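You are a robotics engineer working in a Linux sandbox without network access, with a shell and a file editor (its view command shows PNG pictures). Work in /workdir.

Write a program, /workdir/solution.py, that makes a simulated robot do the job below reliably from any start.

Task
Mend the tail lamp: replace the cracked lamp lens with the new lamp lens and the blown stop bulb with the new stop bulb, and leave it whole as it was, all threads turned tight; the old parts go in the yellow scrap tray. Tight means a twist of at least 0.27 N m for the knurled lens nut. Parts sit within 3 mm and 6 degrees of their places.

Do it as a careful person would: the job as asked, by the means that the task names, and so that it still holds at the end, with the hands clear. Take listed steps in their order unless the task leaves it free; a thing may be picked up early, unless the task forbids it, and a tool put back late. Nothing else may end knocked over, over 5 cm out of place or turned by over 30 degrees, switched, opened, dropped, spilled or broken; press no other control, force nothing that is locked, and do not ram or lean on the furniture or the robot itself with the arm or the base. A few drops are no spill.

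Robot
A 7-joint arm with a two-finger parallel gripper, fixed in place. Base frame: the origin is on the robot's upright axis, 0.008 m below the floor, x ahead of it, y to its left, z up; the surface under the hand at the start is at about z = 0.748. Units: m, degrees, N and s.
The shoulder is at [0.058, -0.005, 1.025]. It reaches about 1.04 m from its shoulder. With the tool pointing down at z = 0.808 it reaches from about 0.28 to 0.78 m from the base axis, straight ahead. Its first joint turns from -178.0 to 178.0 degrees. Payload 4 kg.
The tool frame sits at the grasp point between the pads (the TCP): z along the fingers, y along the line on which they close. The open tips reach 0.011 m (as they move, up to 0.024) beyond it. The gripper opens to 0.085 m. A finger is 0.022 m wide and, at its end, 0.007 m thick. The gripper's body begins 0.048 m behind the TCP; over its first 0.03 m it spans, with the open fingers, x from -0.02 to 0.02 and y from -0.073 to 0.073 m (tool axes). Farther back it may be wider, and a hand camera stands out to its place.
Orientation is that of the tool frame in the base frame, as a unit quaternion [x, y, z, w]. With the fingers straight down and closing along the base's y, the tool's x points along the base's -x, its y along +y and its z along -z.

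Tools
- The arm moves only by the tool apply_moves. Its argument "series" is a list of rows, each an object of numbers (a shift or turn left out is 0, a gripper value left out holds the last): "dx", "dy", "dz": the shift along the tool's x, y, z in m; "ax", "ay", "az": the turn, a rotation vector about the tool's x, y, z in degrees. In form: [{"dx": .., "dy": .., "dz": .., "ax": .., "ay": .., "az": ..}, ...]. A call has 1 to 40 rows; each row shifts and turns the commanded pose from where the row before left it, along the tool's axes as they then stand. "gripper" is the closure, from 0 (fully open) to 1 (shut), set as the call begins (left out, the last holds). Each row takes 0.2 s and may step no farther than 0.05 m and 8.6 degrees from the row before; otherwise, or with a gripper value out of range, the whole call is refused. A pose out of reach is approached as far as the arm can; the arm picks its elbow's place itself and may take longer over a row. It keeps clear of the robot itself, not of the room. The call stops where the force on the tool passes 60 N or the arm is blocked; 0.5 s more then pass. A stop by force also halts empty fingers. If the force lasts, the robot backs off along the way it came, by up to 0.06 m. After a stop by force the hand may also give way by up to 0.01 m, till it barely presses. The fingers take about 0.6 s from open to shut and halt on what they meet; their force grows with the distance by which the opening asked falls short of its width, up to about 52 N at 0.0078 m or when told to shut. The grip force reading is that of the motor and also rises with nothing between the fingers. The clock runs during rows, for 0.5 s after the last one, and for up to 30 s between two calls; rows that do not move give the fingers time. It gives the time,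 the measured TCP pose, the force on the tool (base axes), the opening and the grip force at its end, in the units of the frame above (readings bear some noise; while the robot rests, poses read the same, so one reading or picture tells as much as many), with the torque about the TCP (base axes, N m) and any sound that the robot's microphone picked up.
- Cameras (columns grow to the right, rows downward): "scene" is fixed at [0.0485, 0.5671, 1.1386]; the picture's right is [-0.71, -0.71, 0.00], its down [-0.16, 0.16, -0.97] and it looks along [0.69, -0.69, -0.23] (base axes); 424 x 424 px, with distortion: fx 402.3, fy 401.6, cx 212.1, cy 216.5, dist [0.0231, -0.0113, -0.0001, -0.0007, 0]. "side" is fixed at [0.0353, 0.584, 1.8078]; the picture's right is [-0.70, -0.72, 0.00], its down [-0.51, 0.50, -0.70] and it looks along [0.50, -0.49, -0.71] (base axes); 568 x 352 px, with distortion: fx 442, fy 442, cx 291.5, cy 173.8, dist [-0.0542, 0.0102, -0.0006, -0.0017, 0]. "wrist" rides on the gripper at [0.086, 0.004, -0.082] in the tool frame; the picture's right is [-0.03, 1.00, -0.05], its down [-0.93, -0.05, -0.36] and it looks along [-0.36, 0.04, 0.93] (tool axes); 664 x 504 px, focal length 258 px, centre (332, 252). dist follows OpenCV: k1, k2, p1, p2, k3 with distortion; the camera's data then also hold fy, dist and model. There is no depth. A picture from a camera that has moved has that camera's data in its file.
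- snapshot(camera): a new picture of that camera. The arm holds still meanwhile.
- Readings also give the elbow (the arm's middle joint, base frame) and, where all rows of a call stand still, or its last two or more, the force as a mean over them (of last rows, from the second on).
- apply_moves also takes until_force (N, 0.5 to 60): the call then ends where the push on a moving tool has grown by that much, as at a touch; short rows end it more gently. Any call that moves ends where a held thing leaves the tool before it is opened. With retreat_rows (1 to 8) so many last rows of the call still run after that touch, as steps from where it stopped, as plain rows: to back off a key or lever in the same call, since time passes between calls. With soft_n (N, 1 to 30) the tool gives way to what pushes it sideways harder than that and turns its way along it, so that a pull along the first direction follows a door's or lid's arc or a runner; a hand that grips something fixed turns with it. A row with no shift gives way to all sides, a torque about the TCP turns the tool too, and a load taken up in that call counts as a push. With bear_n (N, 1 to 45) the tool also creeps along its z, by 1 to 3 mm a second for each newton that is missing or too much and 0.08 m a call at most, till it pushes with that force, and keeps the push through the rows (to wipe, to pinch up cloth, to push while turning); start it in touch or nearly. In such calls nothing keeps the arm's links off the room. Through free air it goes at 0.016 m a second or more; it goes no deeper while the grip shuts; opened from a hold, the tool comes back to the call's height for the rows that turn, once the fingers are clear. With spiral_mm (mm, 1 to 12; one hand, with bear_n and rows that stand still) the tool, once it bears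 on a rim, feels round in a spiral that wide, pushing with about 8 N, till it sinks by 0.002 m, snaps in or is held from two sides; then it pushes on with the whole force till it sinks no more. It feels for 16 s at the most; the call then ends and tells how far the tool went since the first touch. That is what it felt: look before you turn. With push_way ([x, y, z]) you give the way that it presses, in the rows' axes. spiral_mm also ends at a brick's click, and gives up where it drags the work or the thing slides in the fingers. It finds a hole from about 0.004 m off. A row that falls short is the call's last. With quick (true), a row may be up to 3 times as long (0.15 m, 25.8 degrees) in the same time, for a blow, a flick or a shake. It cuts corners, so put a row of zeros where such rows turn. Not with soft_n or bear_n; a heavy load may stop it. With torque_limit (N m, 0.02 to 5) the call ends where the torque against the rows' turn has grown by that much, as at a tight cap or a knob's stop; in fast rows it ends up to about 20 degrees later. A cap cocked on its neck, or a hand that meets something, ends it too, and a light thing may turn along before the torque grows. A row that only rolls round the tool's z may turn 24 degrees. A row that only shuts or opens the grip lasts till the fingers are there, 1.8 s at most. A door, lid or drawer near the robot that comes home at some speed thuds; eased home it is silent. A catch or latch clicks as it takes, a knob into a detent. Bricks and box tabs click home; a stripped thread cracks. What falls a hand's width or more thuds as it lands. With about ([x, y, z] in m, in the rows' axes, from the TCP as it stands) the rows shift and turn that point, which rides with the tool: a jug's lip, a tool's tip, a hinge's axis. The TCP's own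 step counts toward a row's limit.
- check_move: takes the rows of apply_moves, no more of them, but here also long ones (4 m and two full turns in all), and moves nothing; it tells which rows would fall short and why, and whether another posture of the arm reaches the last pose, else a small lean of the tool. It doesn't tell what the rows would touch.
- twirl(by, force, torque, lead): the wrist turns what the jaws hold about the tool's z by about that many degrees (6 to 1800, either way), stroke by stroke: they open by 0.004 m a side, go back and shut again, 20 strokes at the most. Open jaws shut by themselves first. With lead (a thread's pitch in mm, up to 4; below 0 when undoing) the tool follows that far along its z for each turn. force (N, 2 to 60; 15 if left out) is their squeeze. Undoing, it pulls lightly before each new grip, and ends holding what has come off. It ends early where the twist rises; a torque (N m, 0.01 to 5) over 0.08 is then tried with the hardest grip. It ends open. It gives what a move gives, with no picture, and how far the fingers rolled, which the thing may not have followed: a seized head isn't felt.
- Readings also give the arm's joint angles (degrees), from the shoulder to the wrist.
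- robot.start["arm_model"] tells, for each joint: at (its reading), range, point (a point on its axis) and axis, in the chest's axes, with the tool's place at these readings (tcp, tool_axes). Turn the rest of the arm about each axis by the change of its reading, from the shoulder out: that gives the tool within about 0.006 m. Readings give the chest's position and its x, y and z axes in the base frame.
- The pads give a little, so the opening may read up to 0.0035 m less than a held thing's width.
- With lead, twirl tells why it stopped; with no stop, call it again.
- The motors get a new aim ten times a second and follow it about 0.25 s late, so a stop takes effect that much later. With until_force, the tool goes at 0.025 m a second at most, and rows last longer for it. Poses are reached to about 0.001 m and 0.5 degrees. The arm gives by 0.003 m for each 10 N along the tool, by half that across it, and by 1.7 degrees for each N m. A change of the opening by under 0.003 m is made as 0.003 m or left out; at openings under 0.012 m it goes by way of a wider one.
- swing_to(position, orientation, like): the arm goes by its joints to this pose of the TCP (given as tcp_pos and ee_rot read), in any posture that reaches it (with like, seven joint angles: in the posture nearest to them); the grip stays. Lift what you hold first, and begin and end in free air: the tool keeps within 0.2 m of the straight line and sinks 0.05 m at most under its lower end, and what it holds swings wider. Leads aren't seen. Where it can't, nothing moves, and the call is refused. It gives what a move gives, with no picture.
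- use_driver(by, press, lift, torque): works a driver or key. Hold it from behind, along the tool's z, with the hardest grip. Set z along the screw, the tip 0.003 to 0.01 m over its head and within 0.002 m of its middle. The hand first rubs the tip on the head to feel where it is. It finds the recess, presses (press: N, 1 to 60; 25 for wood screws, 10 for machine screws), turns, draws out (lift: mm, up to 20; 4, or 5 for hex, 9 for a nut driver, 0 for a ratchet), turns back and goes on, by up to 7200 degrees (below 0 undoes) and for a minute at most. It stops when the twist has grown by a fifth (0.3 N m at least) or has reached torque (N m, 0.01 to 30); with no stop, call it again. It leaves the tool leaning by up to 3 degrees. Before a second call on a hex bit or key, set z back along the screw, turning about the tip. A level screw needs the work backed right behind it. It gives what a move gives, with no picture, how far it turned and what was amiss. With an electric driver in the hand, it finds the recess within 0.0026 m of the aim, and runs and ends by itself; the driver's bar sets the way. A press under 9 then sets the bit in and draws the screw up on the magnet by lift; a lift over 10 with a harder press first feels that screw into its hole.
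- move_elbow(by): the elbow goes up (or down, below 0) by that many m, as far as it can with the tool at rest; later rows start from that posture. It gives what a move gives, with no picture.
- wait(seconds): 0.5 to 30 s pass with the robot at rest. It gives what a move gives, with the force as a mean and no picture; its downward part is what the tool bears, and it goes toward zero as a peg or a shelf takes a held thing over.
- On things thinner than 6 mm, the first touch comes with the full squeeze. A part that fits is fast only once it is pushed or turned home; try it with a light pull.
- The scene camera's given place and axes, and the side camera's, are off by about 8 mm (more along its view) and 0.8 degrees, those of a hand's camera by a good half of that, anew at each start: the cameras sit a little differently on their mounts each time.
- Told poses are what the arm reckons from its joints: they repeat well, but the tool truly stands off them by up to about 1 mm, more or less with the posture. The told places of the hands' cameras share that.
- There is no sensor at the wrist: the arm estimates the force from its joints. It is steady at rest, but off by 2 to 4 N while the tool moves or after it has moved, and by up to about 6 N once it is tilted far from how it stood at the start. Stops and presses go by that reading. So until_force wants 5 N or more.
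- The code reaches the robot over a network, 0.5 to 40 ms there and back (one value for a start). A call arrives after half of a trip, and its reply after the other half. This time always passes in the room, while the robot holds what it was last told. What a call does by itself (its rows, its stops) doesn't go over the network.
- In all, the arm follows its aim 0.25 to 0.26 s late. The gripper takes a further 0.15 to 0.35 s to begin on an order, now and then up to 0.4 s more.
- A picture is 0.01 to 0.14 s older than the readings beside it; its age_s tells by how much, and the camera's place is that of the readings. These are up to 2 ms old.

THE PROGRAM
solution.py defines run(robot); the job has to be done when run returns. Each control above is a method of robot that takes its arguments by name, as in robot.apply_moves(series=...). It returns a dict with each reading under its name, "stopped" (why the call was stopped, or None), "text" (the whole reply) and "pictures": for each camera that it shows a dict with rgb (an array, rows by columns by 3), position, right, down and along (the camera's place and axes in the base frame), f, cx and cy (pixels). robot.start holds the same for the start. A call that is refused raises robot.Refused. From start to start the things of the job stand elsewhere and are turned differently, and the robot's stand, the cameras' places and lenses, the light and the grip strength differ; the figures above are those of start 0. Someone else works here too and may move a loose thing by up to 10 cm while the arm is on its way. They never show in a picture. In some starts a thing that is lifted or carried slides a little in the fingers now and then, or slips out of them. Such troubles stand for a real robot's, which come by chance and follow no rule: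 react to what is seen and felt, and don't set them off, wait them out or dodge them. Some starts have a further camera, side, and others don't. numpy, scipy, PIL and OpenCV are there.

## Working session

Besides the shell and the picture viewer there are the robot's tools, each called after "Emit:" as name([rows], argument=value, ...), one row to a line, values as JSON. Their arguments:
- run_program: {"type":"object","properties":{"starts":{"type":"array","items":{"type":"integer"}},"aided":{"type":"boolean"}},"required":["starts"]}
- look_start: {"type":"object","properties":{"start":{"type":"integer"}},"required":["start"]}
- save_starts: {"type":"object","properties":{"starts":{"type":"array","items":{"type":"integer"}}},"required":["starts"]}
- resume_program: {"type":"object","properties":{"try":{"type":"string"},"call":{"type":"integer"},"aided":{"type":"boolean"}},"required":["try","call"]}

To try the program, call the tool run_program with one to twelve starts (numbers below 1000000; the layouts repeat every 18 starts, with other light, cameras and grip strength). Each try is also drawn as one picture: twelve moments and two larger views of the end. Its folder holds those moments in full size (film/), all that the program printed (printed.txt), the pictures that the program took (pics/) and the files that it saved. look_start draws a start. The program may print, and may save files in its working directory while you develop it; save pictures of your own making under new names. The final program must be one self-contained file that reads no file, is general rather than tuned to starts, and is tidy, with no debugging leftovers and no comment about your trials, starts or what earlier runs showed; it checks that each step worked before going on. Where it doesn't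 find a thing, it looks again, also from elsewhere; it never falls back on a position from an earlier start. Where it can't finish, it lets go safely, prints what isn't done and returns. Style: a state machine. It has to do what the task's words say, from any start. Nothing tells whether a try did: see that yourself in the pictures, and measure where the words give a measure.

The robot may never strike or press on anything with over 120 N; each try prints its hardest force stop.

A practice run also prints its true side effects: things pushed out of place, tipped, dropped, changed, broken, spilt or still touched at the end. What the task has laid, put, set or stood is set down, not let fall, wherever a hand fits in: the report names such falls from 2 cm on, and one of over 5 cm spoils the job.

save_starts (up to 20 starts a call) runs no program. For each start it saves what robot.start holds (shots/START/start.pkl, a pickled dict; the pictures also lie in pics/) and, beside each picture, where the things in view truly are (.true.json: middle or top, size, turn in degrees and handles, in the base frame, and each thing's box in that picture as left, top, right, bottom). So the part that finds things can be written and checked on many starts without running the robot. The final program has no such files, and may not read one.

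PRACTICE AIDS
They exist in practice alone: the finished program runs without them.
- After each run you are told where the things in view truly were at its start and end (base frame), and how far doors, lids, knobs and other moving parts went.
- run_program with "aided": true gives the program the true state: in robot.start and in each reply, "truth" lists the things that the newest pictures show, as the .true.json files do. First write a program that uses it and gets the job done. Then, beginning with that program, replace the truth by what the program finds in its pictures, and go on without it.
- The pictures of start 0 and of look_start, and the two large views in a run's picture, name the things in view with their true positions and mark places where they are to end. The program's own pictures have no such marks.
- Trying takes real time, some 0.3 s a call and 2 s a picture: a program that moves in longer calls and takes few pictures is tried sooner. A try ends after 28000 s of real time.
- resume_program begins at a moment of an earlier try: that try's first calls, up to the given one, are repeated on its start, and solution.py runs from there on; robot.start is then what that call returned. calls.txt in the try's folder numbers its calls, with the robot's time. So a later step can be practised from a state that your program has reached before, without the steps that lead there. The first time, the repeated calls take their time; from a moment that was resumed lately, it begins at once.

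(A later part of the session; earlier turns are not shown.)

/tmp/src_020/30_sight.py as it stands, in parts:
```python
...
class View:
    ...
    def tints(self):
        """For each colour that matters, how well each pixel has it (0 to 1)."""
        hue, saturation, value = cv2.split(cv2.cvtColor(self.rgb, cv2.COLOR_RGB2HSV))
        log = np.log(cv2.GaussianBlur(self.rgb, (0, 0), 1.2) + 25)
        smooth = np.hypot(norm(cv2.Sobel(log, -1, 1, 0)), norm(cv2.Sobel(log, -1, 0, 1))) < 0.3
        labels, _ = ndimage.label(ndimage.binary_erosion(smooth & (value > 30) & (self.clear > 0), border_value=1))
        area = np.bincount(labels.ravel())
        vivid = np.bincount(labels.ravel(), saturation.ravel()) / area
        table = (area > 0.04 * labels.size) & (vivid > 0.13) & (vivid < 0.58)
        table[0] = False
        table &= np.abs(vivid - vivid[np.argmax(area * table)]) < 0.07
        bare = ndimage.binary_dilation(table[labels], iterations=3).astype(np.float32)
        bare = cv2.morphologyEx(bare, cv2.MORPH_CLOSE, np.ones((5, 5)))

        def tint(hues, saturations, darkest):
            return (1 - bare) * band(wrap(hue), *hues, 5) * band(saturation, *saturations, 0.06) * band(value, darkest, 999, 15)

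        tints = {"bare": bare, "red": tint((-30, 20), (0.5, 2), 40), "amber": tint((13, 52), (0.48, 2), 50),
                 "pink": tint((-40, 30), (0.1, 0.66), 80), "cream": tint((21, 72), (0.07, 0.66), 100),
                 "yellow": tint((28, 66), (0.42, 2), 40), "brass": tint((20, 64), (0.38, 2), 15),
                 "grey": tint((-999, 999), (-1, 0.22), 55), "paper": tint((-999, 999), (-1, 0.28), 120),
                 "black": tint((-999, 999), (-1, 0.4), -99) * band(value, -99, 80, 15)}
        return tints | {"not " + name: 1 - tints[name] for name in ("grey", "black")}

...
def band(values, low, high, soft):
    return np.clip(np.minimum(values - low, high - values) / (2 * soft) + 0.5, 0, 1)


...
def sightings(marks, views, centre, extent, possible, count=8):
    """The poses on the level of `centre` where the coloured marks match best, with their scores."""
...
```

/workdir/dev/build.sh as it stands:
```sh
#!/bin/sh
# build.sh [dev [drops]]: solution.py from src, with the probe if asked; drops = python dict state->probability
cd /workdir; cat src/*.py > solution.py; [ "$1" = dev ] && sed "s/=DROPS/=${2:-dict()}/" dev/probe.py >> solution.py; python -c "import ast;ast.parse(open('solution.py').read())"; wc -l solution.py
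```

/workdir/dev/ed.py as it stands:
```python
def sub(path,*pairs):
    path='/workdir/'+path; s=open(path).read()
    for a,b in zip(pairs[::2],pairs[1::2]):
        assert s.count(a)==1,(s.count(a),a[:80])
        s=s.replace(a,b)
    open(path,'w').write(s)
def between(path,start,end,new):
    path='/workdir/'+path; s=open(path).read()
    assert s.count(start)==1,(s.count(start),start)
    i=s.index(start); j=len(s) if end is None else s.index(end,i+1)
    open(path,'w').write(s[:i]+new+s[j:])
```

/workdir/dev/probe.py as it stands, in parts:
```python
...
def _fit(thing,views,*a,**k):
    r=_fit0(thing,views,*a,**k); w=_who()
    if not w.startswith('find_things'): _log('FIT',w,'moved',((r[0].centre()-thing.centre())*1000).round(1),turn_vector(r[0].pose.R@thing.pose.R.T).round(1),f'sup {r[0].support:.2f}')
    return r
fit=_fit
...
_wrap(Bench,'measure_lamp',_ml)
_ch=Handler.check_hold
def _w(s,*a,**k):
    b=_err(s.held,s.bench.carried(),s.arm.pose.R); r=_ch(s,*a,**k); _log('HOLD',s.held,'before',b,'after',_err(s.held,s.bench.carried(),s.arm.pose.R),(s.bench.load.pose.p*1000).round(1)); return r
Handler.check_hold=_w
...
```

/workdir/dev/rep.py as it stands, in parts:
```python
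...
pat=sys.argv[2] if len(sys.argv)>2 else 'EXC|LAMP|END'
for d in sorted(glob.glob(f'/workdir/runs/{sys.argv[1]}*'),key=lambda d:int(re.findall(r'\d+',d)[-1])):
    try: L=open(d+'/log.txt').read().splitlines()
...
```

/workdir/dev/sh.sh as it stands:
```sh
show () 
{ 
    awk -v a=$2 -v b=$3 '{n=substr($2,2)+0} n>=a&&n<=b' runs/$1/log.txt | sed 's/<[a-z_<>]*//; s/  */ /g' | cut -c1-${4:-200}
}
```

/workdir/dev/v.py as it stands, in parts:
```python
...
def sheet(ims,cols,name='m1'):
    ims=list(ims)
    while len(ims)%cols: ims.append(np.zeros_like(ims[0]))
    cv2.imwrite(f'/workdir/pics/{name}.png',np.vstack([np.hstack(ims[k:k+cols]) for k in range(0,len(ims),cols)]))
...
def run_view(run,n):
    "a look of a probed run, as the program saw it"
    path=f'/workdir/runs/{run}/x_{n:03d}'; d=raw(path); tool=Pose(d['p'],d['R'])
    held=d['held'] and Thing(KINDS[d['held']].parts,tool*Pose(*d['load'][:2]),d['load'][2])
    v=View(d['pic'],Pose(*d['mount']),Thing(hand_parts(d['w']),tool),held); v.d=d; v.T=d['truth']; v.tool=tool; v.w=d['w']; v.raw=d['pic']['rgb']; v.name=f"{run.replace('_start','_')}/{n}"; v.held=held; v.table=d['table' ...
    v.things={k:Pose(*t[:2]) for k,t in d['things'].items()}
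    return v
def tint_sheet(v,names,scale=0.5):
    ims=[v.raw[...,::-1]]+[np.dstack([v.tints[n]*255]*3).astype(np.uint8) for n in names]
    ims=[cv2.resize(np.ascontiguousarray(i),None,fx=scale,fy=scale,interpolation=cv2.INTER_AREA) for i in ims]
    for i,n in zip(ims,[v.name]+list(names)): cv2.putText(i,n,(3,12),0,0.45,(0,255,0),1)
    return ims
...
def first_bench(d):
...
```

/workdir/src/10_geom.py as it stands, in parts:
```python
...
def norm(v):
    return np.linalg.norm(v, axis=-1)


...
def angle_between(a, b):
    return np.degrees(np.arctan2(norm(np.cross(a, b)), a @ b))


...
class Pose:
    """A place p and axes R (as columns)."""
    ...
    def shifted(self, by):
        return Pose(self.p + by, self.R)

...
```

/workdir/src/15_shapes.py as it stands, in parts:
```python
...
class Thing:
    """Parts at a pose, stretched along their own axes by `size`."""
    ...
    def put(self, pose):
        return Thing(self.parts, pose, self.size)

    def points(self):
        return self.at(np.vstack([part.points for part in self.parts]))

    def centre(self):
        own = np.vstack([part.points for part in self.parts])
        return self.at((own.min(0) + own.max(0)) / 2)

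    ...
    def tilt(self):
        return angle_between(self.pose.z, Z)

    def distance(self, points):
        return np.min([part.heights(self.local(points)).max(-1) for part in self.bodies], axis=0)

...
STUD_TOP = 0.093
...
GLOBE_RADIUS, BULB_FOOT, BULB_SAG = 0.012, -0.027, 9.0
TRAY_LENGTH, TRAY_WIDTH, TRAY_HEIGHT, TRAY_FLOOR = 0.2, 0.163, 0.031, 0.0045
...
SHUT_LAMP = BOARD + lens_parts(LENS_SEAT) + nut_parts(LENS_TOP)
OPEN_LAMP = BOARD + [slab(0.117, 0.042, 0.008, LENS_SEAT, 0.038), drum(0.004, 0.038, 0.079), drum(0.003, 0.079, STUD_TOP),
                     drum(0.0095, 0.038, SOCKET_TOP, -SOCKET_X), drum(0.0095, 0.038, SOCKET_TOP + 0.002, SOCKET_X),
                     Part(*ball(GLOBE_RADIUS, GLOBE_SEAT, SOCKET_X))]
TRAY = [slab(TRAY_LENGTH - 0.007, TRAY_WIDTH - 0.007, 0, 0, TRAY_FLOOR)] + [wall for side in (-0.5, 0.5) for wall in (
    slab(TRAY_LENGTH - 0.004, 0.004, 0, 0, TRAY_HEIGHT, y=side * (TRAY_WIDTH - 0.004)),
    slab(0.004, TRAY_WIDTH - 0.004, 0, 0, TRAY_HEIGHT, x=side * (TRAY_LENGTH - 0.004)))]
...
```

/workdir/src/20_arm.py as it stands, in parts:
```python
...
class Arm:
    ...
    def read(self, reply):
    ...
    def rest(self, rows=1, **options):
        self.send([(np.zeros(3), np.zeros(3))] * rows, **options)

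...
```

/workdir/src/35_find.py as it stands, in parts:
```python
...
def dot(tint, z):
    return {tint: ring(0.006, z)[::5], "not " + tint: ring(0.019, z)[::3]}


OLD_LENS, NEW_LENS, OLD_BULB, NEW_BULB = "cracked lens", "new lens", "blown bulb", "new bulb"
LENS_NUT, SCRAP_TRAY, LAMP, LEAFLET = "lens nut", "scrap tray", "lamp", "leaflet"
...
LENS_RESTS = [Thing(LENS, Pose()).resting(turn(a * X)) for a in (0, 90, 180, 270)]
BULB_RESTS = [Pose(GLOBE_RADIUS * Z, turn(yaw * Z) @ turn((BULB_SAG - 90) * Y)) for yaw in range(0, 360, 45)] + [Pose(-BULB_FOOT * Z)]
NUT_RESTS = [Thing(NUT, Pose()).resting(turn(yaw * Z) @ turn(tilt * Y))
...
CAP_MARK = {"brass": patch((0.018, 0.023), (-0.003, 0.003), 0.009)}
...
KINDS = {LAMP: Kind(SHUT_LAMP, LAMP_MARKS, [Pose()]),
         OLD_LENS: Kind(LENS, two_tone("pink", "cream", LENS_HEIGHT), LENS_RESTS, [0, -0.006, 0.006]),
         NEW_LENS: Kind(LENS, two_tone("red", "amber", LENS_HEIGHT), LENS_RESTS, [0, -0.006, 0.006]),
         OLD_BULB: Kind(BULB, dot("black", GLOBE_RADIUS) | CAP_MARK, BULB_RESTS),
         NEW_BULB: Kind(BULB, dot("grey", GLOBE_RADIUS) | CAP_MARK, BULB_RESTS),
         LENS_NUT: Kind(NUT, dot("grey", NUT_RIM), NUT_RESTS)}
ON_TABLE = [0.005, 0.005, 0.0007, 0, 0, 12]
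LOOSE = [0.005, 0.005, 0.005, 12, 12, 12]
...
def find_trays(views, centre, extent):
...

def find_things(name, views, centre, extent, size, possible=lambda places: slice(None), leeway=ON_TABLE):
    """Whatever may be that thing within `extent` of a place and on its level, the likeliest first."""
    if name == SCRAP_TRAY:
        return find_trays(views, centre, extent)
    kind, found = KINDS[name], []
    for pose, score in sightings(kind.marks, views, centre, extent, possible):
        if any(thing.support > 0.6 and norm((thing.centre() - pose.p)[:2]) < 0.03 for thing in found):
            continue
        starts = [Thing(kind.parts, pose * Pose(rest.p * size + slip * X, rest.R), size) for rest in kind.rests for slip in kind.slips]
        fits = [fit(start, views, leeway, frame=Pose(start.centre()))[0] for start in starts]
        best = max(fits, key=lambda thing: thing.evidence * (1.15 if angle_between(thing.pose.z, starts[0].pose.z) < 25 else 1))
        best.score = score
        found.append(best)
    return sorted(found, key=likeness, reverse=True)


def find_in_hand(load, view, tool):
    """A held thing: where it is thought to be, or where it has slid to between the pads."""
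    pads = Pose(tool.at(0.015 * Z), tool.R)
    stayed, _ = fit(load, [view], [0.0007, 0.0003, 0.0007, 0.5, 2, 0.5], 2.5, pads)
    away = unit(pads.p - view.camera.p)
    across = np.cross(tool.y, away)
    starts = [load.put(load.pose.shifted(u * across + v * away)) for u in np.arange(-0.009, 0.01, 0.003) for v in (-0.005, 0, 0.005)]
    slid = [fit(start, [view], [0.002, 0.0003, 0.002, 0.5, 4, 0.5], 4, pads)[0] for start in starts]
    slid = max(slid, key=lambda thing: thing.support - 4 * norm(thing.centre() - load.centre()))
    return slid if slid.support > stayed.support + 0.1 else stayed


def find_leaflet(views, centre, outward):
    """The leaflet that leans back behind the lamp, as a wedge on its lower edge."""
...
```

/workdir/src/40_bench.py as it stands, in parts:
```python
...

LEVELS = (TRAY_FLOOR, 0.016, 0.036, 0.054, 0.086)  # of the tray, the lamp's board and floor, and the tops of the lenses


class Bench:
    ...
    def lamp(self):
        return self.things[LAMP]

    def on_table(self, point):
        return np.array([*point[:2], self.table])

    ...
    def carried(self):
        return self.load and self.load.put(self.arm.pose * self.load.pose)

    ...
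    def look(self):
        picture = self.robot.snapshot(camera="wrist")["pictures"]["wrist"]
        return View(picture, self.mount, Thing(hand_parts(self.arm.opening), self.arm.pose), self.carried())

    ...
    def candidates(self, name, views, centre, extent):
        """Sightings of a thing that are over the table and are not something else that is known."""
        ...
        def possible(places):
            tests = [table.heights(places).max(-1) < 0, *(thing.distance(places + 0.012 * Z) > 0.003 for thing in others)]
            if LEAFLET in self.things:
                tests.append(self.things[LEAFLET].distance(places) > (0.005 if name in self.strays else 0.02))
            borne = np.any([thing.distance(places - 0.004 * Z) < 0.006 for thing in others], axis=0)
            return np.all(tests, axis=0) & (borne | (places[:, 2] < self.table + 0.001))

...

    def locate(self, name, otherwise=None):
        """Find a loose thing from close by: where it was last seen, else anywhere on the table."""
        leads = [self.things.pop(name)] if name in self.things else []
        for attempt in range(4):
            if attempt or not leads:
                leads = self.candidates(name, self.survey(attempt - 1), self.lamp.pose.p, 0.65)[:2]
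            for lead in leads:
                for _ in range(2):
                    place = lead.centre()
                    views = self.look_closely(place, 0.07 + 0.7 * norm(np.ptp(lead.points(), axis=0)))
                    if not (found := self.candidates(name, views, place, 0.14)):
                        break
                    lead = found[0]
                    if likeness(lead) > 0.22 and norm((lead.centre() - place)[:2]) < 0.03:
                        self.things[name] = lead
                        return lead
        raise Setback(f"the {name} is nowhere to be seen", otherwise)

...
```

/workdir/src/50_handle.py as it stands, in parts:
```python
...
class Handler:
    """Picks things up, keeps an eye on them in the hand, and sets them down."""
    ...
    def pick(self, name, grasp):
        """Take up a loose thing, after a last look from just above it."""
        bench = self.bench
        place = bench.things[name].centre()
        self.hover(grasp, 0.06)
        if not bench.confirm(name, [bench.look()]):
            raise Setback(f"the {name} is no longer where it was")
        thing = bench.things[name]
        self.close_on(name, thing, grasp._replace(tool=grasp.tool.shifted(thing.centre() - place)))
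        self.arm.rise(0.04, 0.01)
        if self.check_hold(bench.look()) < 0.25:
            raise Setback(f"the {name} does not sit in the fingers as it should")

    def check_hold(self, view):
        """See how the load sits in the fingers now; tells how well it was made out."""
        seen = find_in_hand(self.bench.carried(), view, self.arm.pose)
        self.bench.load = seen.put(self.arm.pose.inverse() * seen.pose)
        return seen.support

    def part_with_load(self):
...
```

```bash
cd /workdir && grep -n "LOOK" runs/022_start48/log.txt | sed -n 16,22p | cut -c1-100; . dev/sh.sh; show 022_start48 393 399 170; python - <<'E'
exec(open('dev/v.py').read())
ims=[]
for n in (17,18,19):
    v=run_view('022_start48',n); ims+=tint_sheet(v,('black','bare'),0.62)
sheet(ims,3)
E
```

```text
203: 277.4 #136 LOOK 16 scrap_part<<module><_run_code<_run_module_as [ 7.8  3.1 17.8]
236: 290.3 #144 LOOK 17 look_at<look_closely<locate<check_scrap [ 7.9  2.9 18.1]
240: 294.8 #148 LOOK 18 look_at<look_closely<locate<check_scrap [ 7.5  3.  18.1]
244: 300.8 #152 LOOK 19 look_at<look_closely<locate<check_scrap [ 7.3  2.8 17.4]
249: 316.1 #156 LOOK 20 look_at<look_closely<locate<check_scrap [ 7.2  2.8 17.5]
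253: 320.8 #160 LOOK 21 look_at<look_closely<locate<check_scrap [ 7.6  3.  17.6]
257: 325.6 #164 LOOK 22 look_at<look_closely<locate<check_scrap [ 7.5  2.5 18.3]
 841.2 #393 close_on 13 {'until_force': 8} [757.4 -9.3 790.7] F [-1.3, -1.9, 2.4] Tz -0.06 w 0.0687 0.1 q [2, 75, 85] 
 842.0 #394 settle 1 [756.5 -8.1 790.3] F [0.3, -2.0, 0.8] Tz 0.03 w 0.0687 0.1 q [2, 76, 85] 
 842.7 #395 settle 1 [756.8 -8.9 790.7] F [-0.2, -1.3, 1.1] Tz 0.06 w 0.0687 0.0 q [2, 76, 85] 
 843.9 #396 rest 1 {'gripper': 0.471} [756.9 -8.9 790.9] F [0.3, -1.3, 1.1] Tz 0.1 w 0.0516 32.3 q [2, 76, 85] 
 845.4 #397 rise 5 [757. -9.4 831.1] F [0.2, -0.4, -1.0] Tz -0.03 w 0.0516 33.8 q [1, 81, 85] 
 845.4 #398 LOOK 81 pick [ 7.8 3.3 17.8]
 845.4 #398 FIT find_in_hand moved [ 0. 0.5 -0.9] [ 1.5 -0.1 0.2] sup 0.27
 845.4 #398 FIT find_in_hand moved [ 0.2 -0.2 -0. ] [-0.7 0.1 0.5] sup 0.27
 845.4 #398 FIT find_in_hand moved [-0.4 -1.2 0.3] [-0.3 0.3 -0.2] sup 0.27
 845.4 #398 FIT find_in_hand moved [-0.3 -3. -1.1] [-3.7 0.4 0.7] sup 0.31
 845.4 #398 FIT find_in_hand moved [0.4 1.9 2.2] [-0.2 0.3 0.2] sup 0.29
 845.4 #398 FIT find_in_hand moved [-0.2 -0.7 -1.3] [-0.3 0.3 0.1] sup 0.27
 845.4 #398 FIT find_in_hand moved [0.6 2.2 2. ] [0.3 0.1 0.4] sup 0.28
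 845.4 #398 FIT find_in_hand moved [-0.1 -0.3 0.6] [ 0.7 0.2 -0.2] sup 0.26
 845.4 #398 FIT find_in_hand moved [0.1 2.6 0.8] [ 2.1 -0.1 0. ] sup 0.27
 845.4 #398 FIT find_in_hand moved [-0.3 -0.7 -0.4] [-0.1 0.1 0.4] sup 0.26
 845.4 #398 FIT find_in_hand moved [ 0.1 -0.2 1. ] [ 0.6 -0.1 0.5] sup 0.22
 845.4 #398 FIT find_in_hand moved [-0.1 0.3 -1.5] [ 2.3 -0. -0. ] sup 0.28
 845.4 #398 FIT find_in_hand moved [-0.2 -2.6 -1. ] [-3.5 0.4 0.6] sup 0.27
 845.4 #398 FIT find_in_hand moved [-0.2 -2.1 0.3] [-1.8 0.2 0.4] sup 0.25
 845.4 #398 FIT find_in_hand moved [ 0.1 0.4 -0.1] [-1.2 0.5 0.6] sup 0.25
 845.4 #398 FIT find_in_hand moved [-0.1 1.6 -0.8] [ 4.4 -0.3 0.2] sup 0.28
 845.4 #398 FIT find_in_hand moved [0.5 2.8 3.3] [1.7 0.6 0.8] sup 0.18
 845.4 #398 FIT find_in_hand moved [ 0. -2.2 0.6] [-0.9 -0. -0.5] sup 0.26
 845.4 #398 FIT find_in_hand moved [0. 0.4 3. ] [ 0.8 -0.3 -0.6] sup 0.24
 845.4 #398 FIT find_in_hand moved [ 0. -0.4 1.4] [ 1.1 -0.2 0.1] sup 0.12
 845.4 #398 FIT find_in_hand moved [ 0.2 1.8 -0.7] [ 0.6 -0.1 0.3] sup 0.11
 845.4 #398 FIT find_in_hand moved [ -0.4 -3.7 -12. ] [0.2 0.6 0.7] sup 0.61
 845.4 #398 HOLD new lens before err [ 0.5 0. -20.5] tilt 0.2/0 sup -1.00 sc -1.00 after err [0.4 0.2 1.1] tilt 0.5/0 sup -1.00 sc -1.00 [-0.2 -0.2 67.2]
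 845.4 #398 STATE seat_lens cpu 295
 848.3 #399 travel 5 [757.8 -9.5 931.8] F [-0.3, -2.0, -1.0] Tz 0.03 w 0.0516 33.6 q [1, 97, 85] 
```

View /workdir/pics/m1.png

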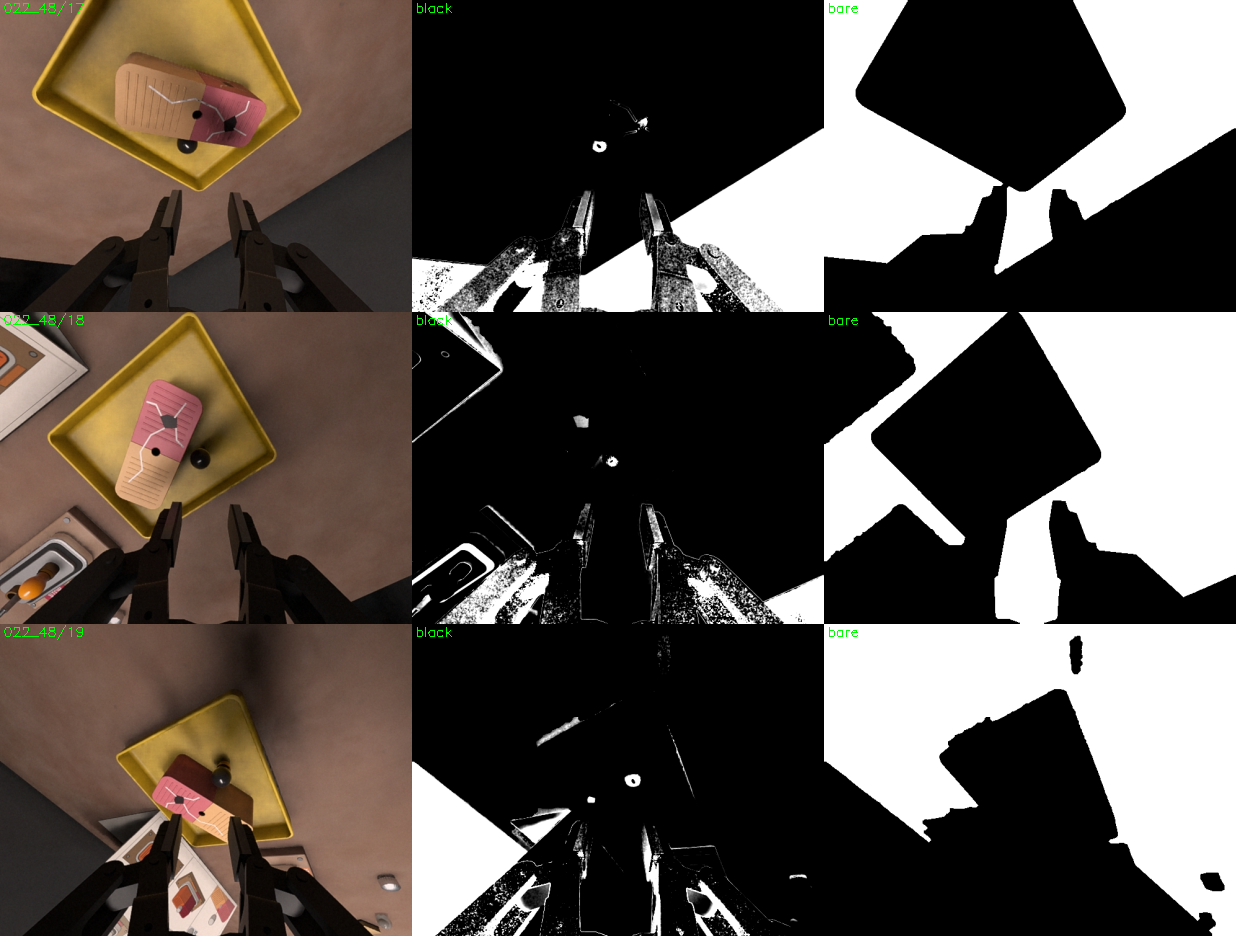

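```bash
cd /workdir && python - <<'E'
exec(open('/workdir/dev/ed.py').read())
between('src/35_find.py','def find_things(','def find_in_hand','''def find_things(name, views, centre, extent, size, possible=lambda places: slice(None), leeway=ON_TABLE, levels=(0,)):
    """Whatever may be that thing within `extent` of a place on the table, or on levels above it; the likeliest first."""
    if name == SCRAP_TRAY:
        return find_trays(views, centre, extent)
    kind, found = KINDS[name], []
    leads = [(score * (0.7 if level else 1), level, pose)
             for level in levels for pose, score in sightings(kind.marks, views, centre + level * Z, extent, possible)]
    for score, level, pose in sorted(leads, key=lambda lead: -lead[0]):
        near = [thing for thing in found if norm((thing.centre() - pose.p)[:2]) < 0.025]
        if len(found) >= 12 or len(near) >= 3 or any(thing.support > 0.6 for thing in near):
            continue
        starts = [Thing(kind.parts, pose * Pose(rest.p * size + slip * X, rest.R), size) for rest in kind.rests for slip in kind.slips]
        fits = [fit(start, views, LOOSE if level else leeway, frame=Pose(start.centre()))[0] for start in starts]
        best = max(fits, key=lambda thing: thing.evidence * (1.15 if angle_between(thing.pose.z, starts[0].pose.z) < 25 else 1))
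        best.score = score
        found.append(best)
    return sorted(found, key=likeness, reverse=True)


''')
sub('src/35_find.py','[Pose(-BULB_FOOT * Z)]','[Pose(GLOBE_RADIUS * Z)]','dot("black", GLOBE_RADIUS) | CAP_MARK','dot("black", GLOBE_RADIUS)',
'''    starts = [load.put(load.pose.shifted(u * across + v * away)) for u in np.arange(-0.009, 0.01, 0.003) for v in (-0.005, 0, 0.005)]
    slid = [fit(start, [view], [0.002, 0.0003, 0.002, 0.5, 4, 0.5], 4, pads)[0] for start in starts]
''','''    slides = [u * across + v * away for u in np.arange(-0.009, 0.01, 0.003) for v in (-0.005, 0, 0.005)]
    slides += [-sunk * Z for sunk in np.arange(0.012, np.ptp(load.points()[:, 2]) / 2, 0.004)]
    slid = [fit(load.put(load.pose.shifted(slide)), [view], [0.002, 0.0003, 0.002, 0.5, 4, 0.5], 4, pads)[0] for slide in slides]
''')
between('src/40_bench.py','            borne = np.any','    def locate(','''            borne = np.any([thing.distance(places) < 0.02 for thing in others], axis=0)
            return np.all(tests, axis=0) & (borne | (places[:, 2] < self.table + 0.02))

        levels = np.arange(0, STUD_TOP, 0.008) if name in self.strays else [0]
        return find_things(name, views, self.on_table(centre), extent, self.size, possible, levels=levels)

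''')
sub('src/40_bench.py','''LEVELS = (TRAY_FLOOR, 0.016, 0.036, 0.054, 0.086)  # of the tray, the lamp's board and floor, and the tops of the lenses

''','')
sub('src/50_handle.py','''        if self.check_hold(bench.look()) < 0.25:
''','''        if not self.check_hold(bench.look()):
''','''tells how well it was made out."""
        seen = find_in_hand(self.bench.carried(), view, self.arm.pose)
''','''tells whether it is still well held."""
        load = self.bench.carried()
        seen = find_in_hand(load, view, self.arm.pose)
''','return seen.support\n','return seen.support > 0.25 and norm(seen.centre() - load.centre()) < 0.01\n')
sub('dev/probe.py',"if not w.startswith('find_things')","if not w.startswith(('find_things','find_in_hand'))",
"_ch=Handler.check_hold","""_fih=find_in_hand
def find_in_hand(*a):
    r=_fih(*a); _S['sup']=r.support; return r
_ch=Handler.check_hold""",
"(s.bench.load.pose.p*1000).round(1)); return r","(s.bench.load.pose.p*1000).round(1),f\"sup {_S['sup']:.2f}\"); return r",
""" sup {getattr(thing,'support',-1):.2f} sc {getattr(thing,'score',-1):.2f}\"""",""" \"+(f"sup {thing.support:.2f} sc {thing.score:.2f}" if hasattr(thing,'score') else '')""")
E
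cat >> dev/v.py <<'E'
def bench_at(run,n):
    "the bench as it was at look n, with the three close views that end there"
    d='/workdir/runs/'+run; b=first_bench(d); vs=[run_view(run,k) for k in (n-2,n-1,n)]; q=vs[-1].d
    parts={SCRAP_TRAY:TRAY,LAMP:SHUT_LAMP if abs(q['truth']['cracked lamp lens']['centre'][2]-b.T['cracked lamp lens']['centre'][2])<0.001 and OLD_LENS not in q['things'] else OPEN_LAMP}
    leaf=find_leaflet(b.overviews,b.lamp.pose.p,b.ahead)
    b.things={k:leaf if k==LEAFLET else Thing(parts.get(k) or KINDS[k].parts,Pose(*t[:2]),t[2]) for k,t in q['things'].items()}
    b.close_ups=vs; b.T=q['truth']; return b
NAMES={OLD_LENS:'cracked lamp lens',NEW_LENS:'new lamp lens',OLD_BULB:'blown stop bulb',NEW_BULB:'new stop bulb',LENS_NUT:'knurled lens nut',SCRAP_TRAY:'yellow scrap tray'}
def refind(run,n,name,stray=True,top=3):
    b=bench_at(run,n); t=b.T[NAMES[name]]; b.strays={name} if stray else set(); t0=time.time()
    f=b.candidates(name,b.close_ups,np.array(t['centre']),0.14)
    print(run,n,name,f"tilt {t['tilt']} h {(t['centre'][2]-b.table)*1000:.0f} {time.time()-t0:.0f}s",*[f"| e{norm(x.centre()-t['centre'])*1000:.1f} t{x.tilt():.0f} {x.support:.2f} {x.score:.2f}" for x in f[:top]]); return b,f
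E
python - <<'E'
exec(open('/workdir/dev/v.py').read())
for n in (19,22): refind('022_start48',n,OLD_BULB,top=5)
refind('022_start48',14,OLD_LENS); refind('022_start39',19,OLD_BULB,top=5)
E
sh dev/build.sh dev "dict(unscrew_nut=1,lift_old_lens=1,pull_old_bulb=1,fetch_bulb=1,fetch_lens=1)"
```

```text
022_start48 19 blown bulb tilt 0 h 24 9s | e1.7 t13 0.49 0.36 | e1.7 t3 0.49 0.28 | e20.5 t81 0.22 0.26 | e15.5 t81 0.19 0.22 | e66.9 t67 0.19 0.16
022_start48 22 blown bulb tilt 0 h 24 9s | e0.9 t12 0.49 0.31 | e0.9 t12 0.48 0.24 | e24.0 t0 0.28 0.23 | e66.3 t78 0.23 0.16 | e103.8 t74 0.17 0.16
022_start48 14 cracked lens tilt 0 h 30 12s | e1.4 t0 0.78 0.90 | e18.1 t0 0.47 0.70 | e31.5 t0 0.42 0.33
022_start39 19 blown bulb tilt 0 h 24 8s | e0.9 t2 0.62 0.39 | e95.6 t81 0.16 0.23 | e34.7 t93 0.18 0.16 | e58.1 t97 0.16 0.13 | e35.7 t81 0.11 0.23
1580 solution.py
```

```bash
cd /workdir && python - <<'E'
exec(open('/workdir/dev/ed.py').read())
sub('src/30_sight.py','''"black": tint((-999, 999), (-1, 0.4), -99) * band(value, -99, 80, 15)}''','''"black": (1 - bare) * band(value, -99, 80, 15) * band(value * saturation, -99, 26, 6)}''')
exec(open('/workdir/dev/v.py').read())
for n in (19,): refind('022_start48',n,OLD_BULB,top=5)
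E
sh dev/build.sh dev "dict(unscrew_nut=1,lift_old_lens=1,pull_old_bulb=1,fetch_bulb=1,fetch_lens=1)"
```

```text
022_start48 19 blown bulb tilt 0 h 24 9s | e1.7 t13 0.49 0.56 | e1.7 t3 0.49 0.49 | e15.0 t81 0.25 0.44 | e134.5 t77 0.20 0.27 | e65.0 t79 0.23 0.22
1580 solution.py
```

Emit:
run_program(starts=[56,57,58,59], aided=true)

```text
start 56: the program ran to its end; ended at 623 s after 347 calls; force stops 0; side effects: none; picture: runs/023_start56/film.png
truly, at the start (base frame, m): new lamp lens middle [0.391, 0.265, 0.768], turned -51.0 degrees; new stop bulb middle [0.654, 0.247, 0.753], turned -27.0 degrees; knurled lens nut middle [0.561, 0.457, 0.833], turned -41.0 degrees; cracked lamp lens middle [0.561, 0.457, 0.799], turned -41.0 degrees; yellow scrap tray top [0.771, 0.28, 0.748], turned -57.0 degrees
truly, at the end (base frame, m): new lamp lens middle [0.518, 0.372, 0.768], turned -59.0 degrees; new stop bulb middle [0.536, 0.479, 0.8], turned 153.0 degrees; amber flasher bulb middle [0.586, 0.435, 0.8], turned -41.0 degrees; knurled lens nut middle [0.537, 0.287, 0.752], turned -151.0 degrees; cracked lamp lens middle [0.735, 0.274, 0.772], turned -57.0 degrees; blown stop bulb middle [0.825, 0.237, 0.766], turned 170.0 degrees; yellow scrap tray top [0.771, 0.28, 0.748], turned -57.0 degrees; bulb holder block middle [0.366, 0.537, 0.749], turned -88.0 degrees; yellow scrap tray middle [0.771, 0.28, 0.76], turned -57.0 degrees
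unscrew_nut: it slipped out of the fingers
lift_old_lens: it slipped out of the fingers
pull_old_bulb: the blown bulb does not come out
turn_bulb: it slipped out of the fingers
seat_lens: it slipped out of the fingers
fetch_lens: the new lens has fallen over
fetch_lens: the new lens has fallen over
fetch_lens: the new lens has fallen over
fetch_lens: the new lens has fallen over
fetch_lens: the new lens has fallen over
Not done: the new lens is not on the lamp.
Not done: the lens nut is not tight on the new lens.

start 57: the program ran to its end; ended at 742 s after 434 calls; force stops 0; side effects: none; picture: runs/023_start57/film.png
truly, at the start (base frame, m): new lamp lens middle [0.811, 0.03, 0.755], turned -90.0 degrees; new stop bulb middle [0.535, -0.022, 0.74], turned -159.0 degrees; knurled lens nut middle [0.679, -0.151, 0.821], turned -104.0 degrees; cracked lamp lens middle [0.679, -0.151, 0.787], turned -104.0 degrees; yellow scrap tray top [0.618, -0.407, 0.735], turned -89.0 degrees; bulb holder block middle [0.655, 0.041, 0.754], turned -80.0 degrees
truly, at the end (base frame, m): new lamp lens middle [0.886, 0.024, 0.756], turned -101.0 degrees; new stop bulb middle [0.687, -0.118, 0.787], turned -110.0 degrees; amber flasher bulb middle [0.67, -0.183, 0.787], turned -104.0 degrees; knurled lens nut middle [0.421, -0.129, 0.739], turned 42.0 degrees; cracked lamp lens middle [0.616, -0.393, 0.759], turned 151.0 degrees; blown stop bulb middle [0.577, -0.453, 0.754], turned -167.0 degrees; yellow scrap tray top [0.618, -0.407, 0.735], turned -89.0 degrees; yellow scrap tray middle [0.618, -0.407, 0.747], turned -89.0 degrees; bulb holder block middle [0.655, 0.041, 0.754], turned -80.0 degrees; leaflet middle [0.93, -0.287, 0.859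], turned -97.0 degrees
park_nut: it slipped out of the fingers
lift_old_lens: it slipped out of the fingers
check_scrap: the cracked lens does not sit in the fingers as it should
pull_old_bulb: it slipped out of the fingers
turn_bulb: it slipped out of the fingers
seat_lens: it slipped out of the fingers
fetch_lens: the new lens has fallen over
fetch_lens: the new lens has fallen over
fetch_lens: the new lens has fallen over
fetch_lens: the new lens has fallen over
fetch_lens: the new lens has fallen over
Not done: the new lens is not on the lamp.
Not done: the lens nut is not tight on the new lens.

start 58: the program ran to its end; ended at 2079 s after 1318 calls; force stops 0; side effects: none; picture: runs/023_start58/film.png
truly, at the start (base frame, m): new lamp lens middle [0.751, 0.14, 0.775], turned -122.0 degrees; new stop bulb middle [0.594, -0.129, 0.76], turned -88.0 degrees; knurled lens nut middle [0.723, -0.072, 0.842], turned -78.0 degrees; cracked lamp lens middle [0.723, -0.072, 0.807], turned -78.0 degrees; yellow scrap tray top [0.779, -0.333, 0.753], turned -91.0 degrees; bulb holder block middle [0.598, 0.196, 0.755], turned -28.0 degrees
truly, at the end (base frame, m): new lamp lens middle [0.751, 0.14, 0.775], turned -122.0 degrees; new stop bulb middle [0.559, -0.011, 0.76], turned -56.0 degrees; amber flasher bulb middle [0.73, -0.106, 0.808], turned -78.0 degrees; knurled lens nut middle [0.78, -0.321, 0.813], turned 48.0 degrees; cracked lamp lens middle [0.78, -0.321, 0.778], turned -31.0 degrees; blown stop bulb middle [0.736, -0.365, 0.772], turned 71.0 degrees; yellow scrap tray top [0.779, -0.333, 0.753], turned -91.0 degrees; yellow scrap tray middle [0.779, -0.333, 0.763], turned -91.0 degrees
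unscrew_nut: it slipped out of the fingers
lift_old_lens: it slipped out of the fingers
pull_old_bulb: it slipped out of the fingers
fetch_bulb: the new bulb is nowhere to be seen
fetch_bulb: the new bulb is nowhere to be seen
fetch_bulb: the new bulb is nowhere to be seen
fetch_bulb: the new bulb is nowhere to be seen
fetch_bulb: the new bulb is nowhere to be seen
Not done: the new bulb is not home in its socket.
Not done: the new lens is not on the lamp.
Not done: the lens nut is not tight on the new lens.

start 59: the program ran to its end; ended at 907 s after 514 calls; force stops 0; side effects: none; picture: runs/023_start59/film.png
truly, at the start (base frame, m): new lamp lens middle [0.418, 0.59, 0.767], turned 162.0 degrees; new stop bulb middle [0.582, 0.479, 0.752], turned -11.0 degrees; knurled lens nut middle [0.622, 0.306, 0.835], turned -52.0 degrees; cracked lamp lens middle [0.622, 0.306, 0.8], turned -52.0 degrees; yellow scrap tray top [0.796, 0.1, 0.745], turned -38.0 degrees
truly, at the end (base frame, m): new lamp lens middle [0.622, 0.306, 0.8], turned -52.0 degrees; new stop bulb middle [0.6, 0.334, 0.8], turned 125.0 degrees; knurled lens nut middle [0.622, 0.306, 0.835], turned -145.0 degrees; cracked lamp lens middle [0.75, 0.14, 0.771], turned 52.0 degrees; blown stop bulb middle [0.773, 0.062, 0.765], turned 150.0 degrees; yellow scrap tray top [0.796, 0.1, 0.745], turned -38.0 degrees; yellow scrap tray middle [0.796, 0.1, 0.757], turned -38.0 degrees; bulb holder block middle [0.449, 0.432, 0.747], turned 130.0 degrees
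park_nut: it slipped out of the fingers
park_nut: there is no free place for the lens nut
scrap_part: it slipped out of the fingers
pull_old_bulb: it slipped out of the fingers
turn_bulb: it slipped out of the fingers
fetch_lens: it slipped out of the fingers
```

```bash
cd /workdir && cat > dev/drops.py <<'E'
import sys,glob,re
# drops.py run: each forced drop / setback with the sightings after it
for d in sorted(glob.glob(f'/workdir/runs/{sys.argv[1]}*'),key=lambda d:int(re.findall(r'\d+',d)[-1])):
    print('##',d.split('/')[-1]); left=0; look=0; seen={}
    for l in open(d+'/log.txt').read().splitlines():
        l=re.sub(r'\s+',' ',l).strip()
        if ' LOOK ' in l: look=l.split()[3]
        s=' '.join(l.split()[1:])
        if 'FORCED' in l: print(re.sub(r'<\S*','',s)); left=2
        elif ' EXC ' in l and 'slipped' not in l:
            k=s.split(' ',1)[1]; seen[k]=seen.get(k,0)+1
            if seen[k]<3: print(' ',s[:150]); left=1 if seen[k]==1 else 0
        elif ' EXC ' in l and not left: print(' ',s[:150]); left=2
        elif ' CAND ' in l and left: print('   L'+look,s.replace("'",'').replace('err ','').replace('tilt ','t').replace('sup ','').replace('sc ','')[:int(sys.argv[2]) if len(sys.argv)>2 else 120]); left-=1
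        elif ' HOLD ' in l: left=0
E
python dev/drops.py 023
```

```text
## 023_start56
#78 FORCED DROP lens nut rise 138
   L12 #86 CAND lens nut [[-0.3 0.4 -1.8] t1.2/0 0.76 0.46, [ 54.2 -0.5 -69.6] t85.8/0 0.41 0.21, [-56.9 40.1 -70.4] t103.7/0 0
#115 FORCED DROP cracked lens rise 126
   L16 #122 CAND cracked lens [[0.8 2. 0.7] t2.4/0 0.74 0.59, [-9.5 11.9 3.4] t87.3/0 0.59 0.25, [-3.3 -9.5 -8.6] t70.6/0 0.50 
#161 FORCED DROP blown bulb rise 85
  #161 EXC pull_old_bulb Setback('the blown bulb does not come out')
#224 FORCED DROP new bulb travel 147
   L36 #230 CAND new bulb [[-0.1 1.1 -1.1] t81.0/82 0.50 0.59, [ 0.3 1.6 -0.5] t76.2/82 0.50 0.38, [1.7 1.8 2.1] t81.0/82 0.49 
   L39 #241 CAND new bulb [[-0.4 0.7 -0.4] t81.0/82 0.63 0.59, [141.7 29.7 52.2] t87.5/82 0.21 0.11, [124.9 28.7 57.2] t72.5/82
#308 FORCED DROP new lens travel 162
   L51 #314 CAND new lens [[-18.8 -8.5 2.1] t8.2/90 0.20 0.22, [-18.1 -10.9 -3.5] t0.0/90 0.17 0.29, [-14.5 -8.7 -5.5] t5.8/90 
   L54 #320 CAND new lens [[-0.3 0.6 -0.1] t90.0/90 0.75 0.46, [-0.3 0.6 0.1] t90.5/90 0.77 0.07, [18.2 41.3 0.3] t0.0/90 0.29 
  #320 EXC fetch_lens Setback('the new lens has fallen over')
   L57 #326 CAND new lens [[0.4 0.9 0.1] t90.0/90 0.80 0.59, [ 3.7 -4.8 -0.7] t90.0/90 0.65 0.16, [-7.3 13.6 -0.6] t90.0/90 0.6
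  #326 EXC fetch_lens Setback('the new lens has fallen over')
## 023_start57
#85 FORCED DROP lens nut travel 142
   L12 #92 CAND lens nut [[127.3 94.7 16.2] t53.8/180 0.36 0.38, [123.8 94.8 9.8] t62.2/180 0.36 0.34, [233.5 34.4 8.2] t94.1/1
   L15 #103 CAND lens nut [[117.1 101.9 0.6] t20.1/180 0.61 0.34, [231. 22.9 19. ] t74.2/180 0.35 0.26, [218.2 -1.2 36.5] t60.3
#134 FORCED DROP cracked lens rise 129
   L21 #141 CAND cracked lens [[ 0.9 -0.1 -0. ] t2.0/0 0.80 0.57, [ 23.1 14.5 -16.4] t85.6/0 0.59 0.22, [ 13.4 -20.7 -3.5] t85.
  #154 EXC check_scrap Setback('the cracked lens does not sit in the fingers as it should')
   L26 #165 CAND cracked lens [[ 0.4 -0.1 -0.2] t1.7/0 0.79 0.55, [ -4.2 -21.7 2.5] t88.7/0 0.59 0.17, [ 1.6 16. -5.5] t99.9/0 
#210 FORCED DROP blown bulb rise 109
   L40 #217 CAND blown bulb [[-0.7 0.3 -0.5] t5.0/0 0.77 0.54, [-27.2 113.5 -54. ] t0.0/0 0.28 0.37, [-24.7 112.6 -41.6] t4.7/0
#285 FORCED DROP new bulb travel 146
   L56 #291 CAND new bulb [[-0.2 -0.3 -0.3] t81.0/82 0.50 0.69, [-0.1 0.1 -1.8] t88.0/82 0.55 0.43, [-0.1 0. -1.5] t86.6/82 0.5
   L59 #302 CAND new bulb [[-0.3 -0.8 0. ] t81.0/82 0.69 0.73, [78. 81.5 46.7] t78.3/82 0.33 0.32, [68.3 54.8 46.7] t88.1/82 0.
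#394 FORCED DROP new lens travel 164
   L77 #400 CAND new lens [[ 0.2 -0. -1.1] t90.0/90 0.82 0.88, [ -2.3 -12.3 -1.1] t90.0/90 0.62 0.18, [15.7 -2.9 -0.5] t90.0/90
   L80 #406 CAND new lens [[ 1.1 0. -1.1] t90.0/90 0.79 0.45, [ 6. 26.7 -2.4] t90.6/90 0.53 0.05, [ 18.8 -24. -1.7] t0.0/90 0.1
  #406 EXC fetch_lens Setback('the new lens has fallen over')
   L83 #412 CAND new lens [[ 0.6 -0.3 -1. ] t90.0/90 0.87 0.42, [19.5 2.6 -1.8] t0.0/90 0.15 0.13, [19.8 11.7 14.7] t8.2/90 0.1
  #412 EXC fetch_lens Setback('the new lens has fallen over')
## 023_start58
#94 FORCED DROP lens nut rise 144
   L12 #101 CAND lens nut [[-130.8 -51.4 -83.3] t46.5/0 0.43 0.41, [-132. -52. -84.4] t94.7/0 0.40 0.40, [-11.1 73.8 -68.1] t66
   L15 #113 CAND lens nut [[-134.2 -55.2 -88.5] t15.9/0 0.50 0.33, [-132.5 -57.4 -83.3] t47.7/0 0.35 0.26, [ 10.3 -58.6 -3.7] t
#150 FORCED DROP cracked lens rise 114
   L21 #157 CAND cracked lens [[ 0.7 -0.4 -2.1] t1.5/0 0.79 0.51, [ 3.9 -15. -1.6] t178.6/0 0.62 0.32, [ 7.1 -35.2 -1.6] t89.9/
#193 FORCED DROP blown bulb rise 110
   L31 #200 CAND blown bulb [[-0.6 -1.1 -2.5] t9.3/0 0.78 0.53, [ 35.6 -84.2 -19.7] t56.9/0 0.33 0.23, [ -8.3 22.4 -29.7] t82.6
  #419 EXC fetch_bulb Setback('the new bulb is nowhere to be seen')
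   L93 #428 CAND new bulb [[ 262.4 -303.8 -3.1] t81.0/81 0.25 0.30, [ 240.1 -368. -3.3] t81.0/81 0.23 0.30, [ 179. -372.9 -3.1]
  #641 EXC fetch_bulb Setback('the new bulb is nowhere to be seen')
## 023_start59
#80 FORCED DROP lens nut travel 144
   L12 #87 CAND lens nut [[173.4 150.8 7.4] t54.9/90 0.43 0.20, [258.5 213.8 95.5] t55.2/90 0.32 0.23, [ 79.4 224.1 8.3] t4.9/9
   L15 #98 CAND lens nut [[ 91. 249.4 -0.7] t90.0/90 0.36 0.37, [277.8 223.4 82.8] t49.1/90 0.35 0.31, [190.7 290.7 27.2] t12.7
  #144 EXC park_nut Setback('there is no free place for the lens nut')
#180 FORCED DROP cracked lens travel 169
   L34 #186 CAND cracked lens [[ 1. -0. -0.3] t5.4/6 0.84 0.66, [ 18.9 -13.1 -2.8] t5.0/6 0.50 0.21, [15.3 -6.1 3.6] t171.1/6 0
   L37 #192 CAND cracked lens [[ 0.5 0.1 -0.5] t5.4/6 0.82 0.65, [ 19.5 -13. -1.8] t93.6/6 0.53 0.24, [-15.3 11.4 1.1] t5.3/6 0
#231 FORCED DROP blown bulb rise 108
   L47 #238 CAND blown bulb [[ 1. -1. -0.7] t3.0/0 0.72 0.54, [-116.7 78. -55.7] t0.0/0 0.34 0.53, [-109.7 75.4 -46.8] t15.7/0 
#291 FORCED DROP new bulb travel 147
   L60 #297 CAND new bulb [[ 0.3 -0. -1.1] t81.0/81 0.56 0.63, [ 0.2 -0.1 -1.3] t79.0/81 0.58 0.40, [ 0.3 0. -1.1] t78.9/81 0.5
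   L63 #308 CAND new bulb [[ 0.3 -0.3 -0.6] t81.0/81 0.69 0.67, [ 91.2 -89.3 29.2] t15.1/81 0.34 0.29, [ 77.1 -110. 39.4] t91.0
#372 FORCED DROP new lens rise 86
   L74 #379 CAND new lens [[ 0.9 -0.4 -1. ] t0.0/0 0.84 0.49, [-18.1 5.9 -0.8] t0.0/0 0.51 0.23, [28.1 -9.4 -1. ] t0.0/0 0.45 0
```

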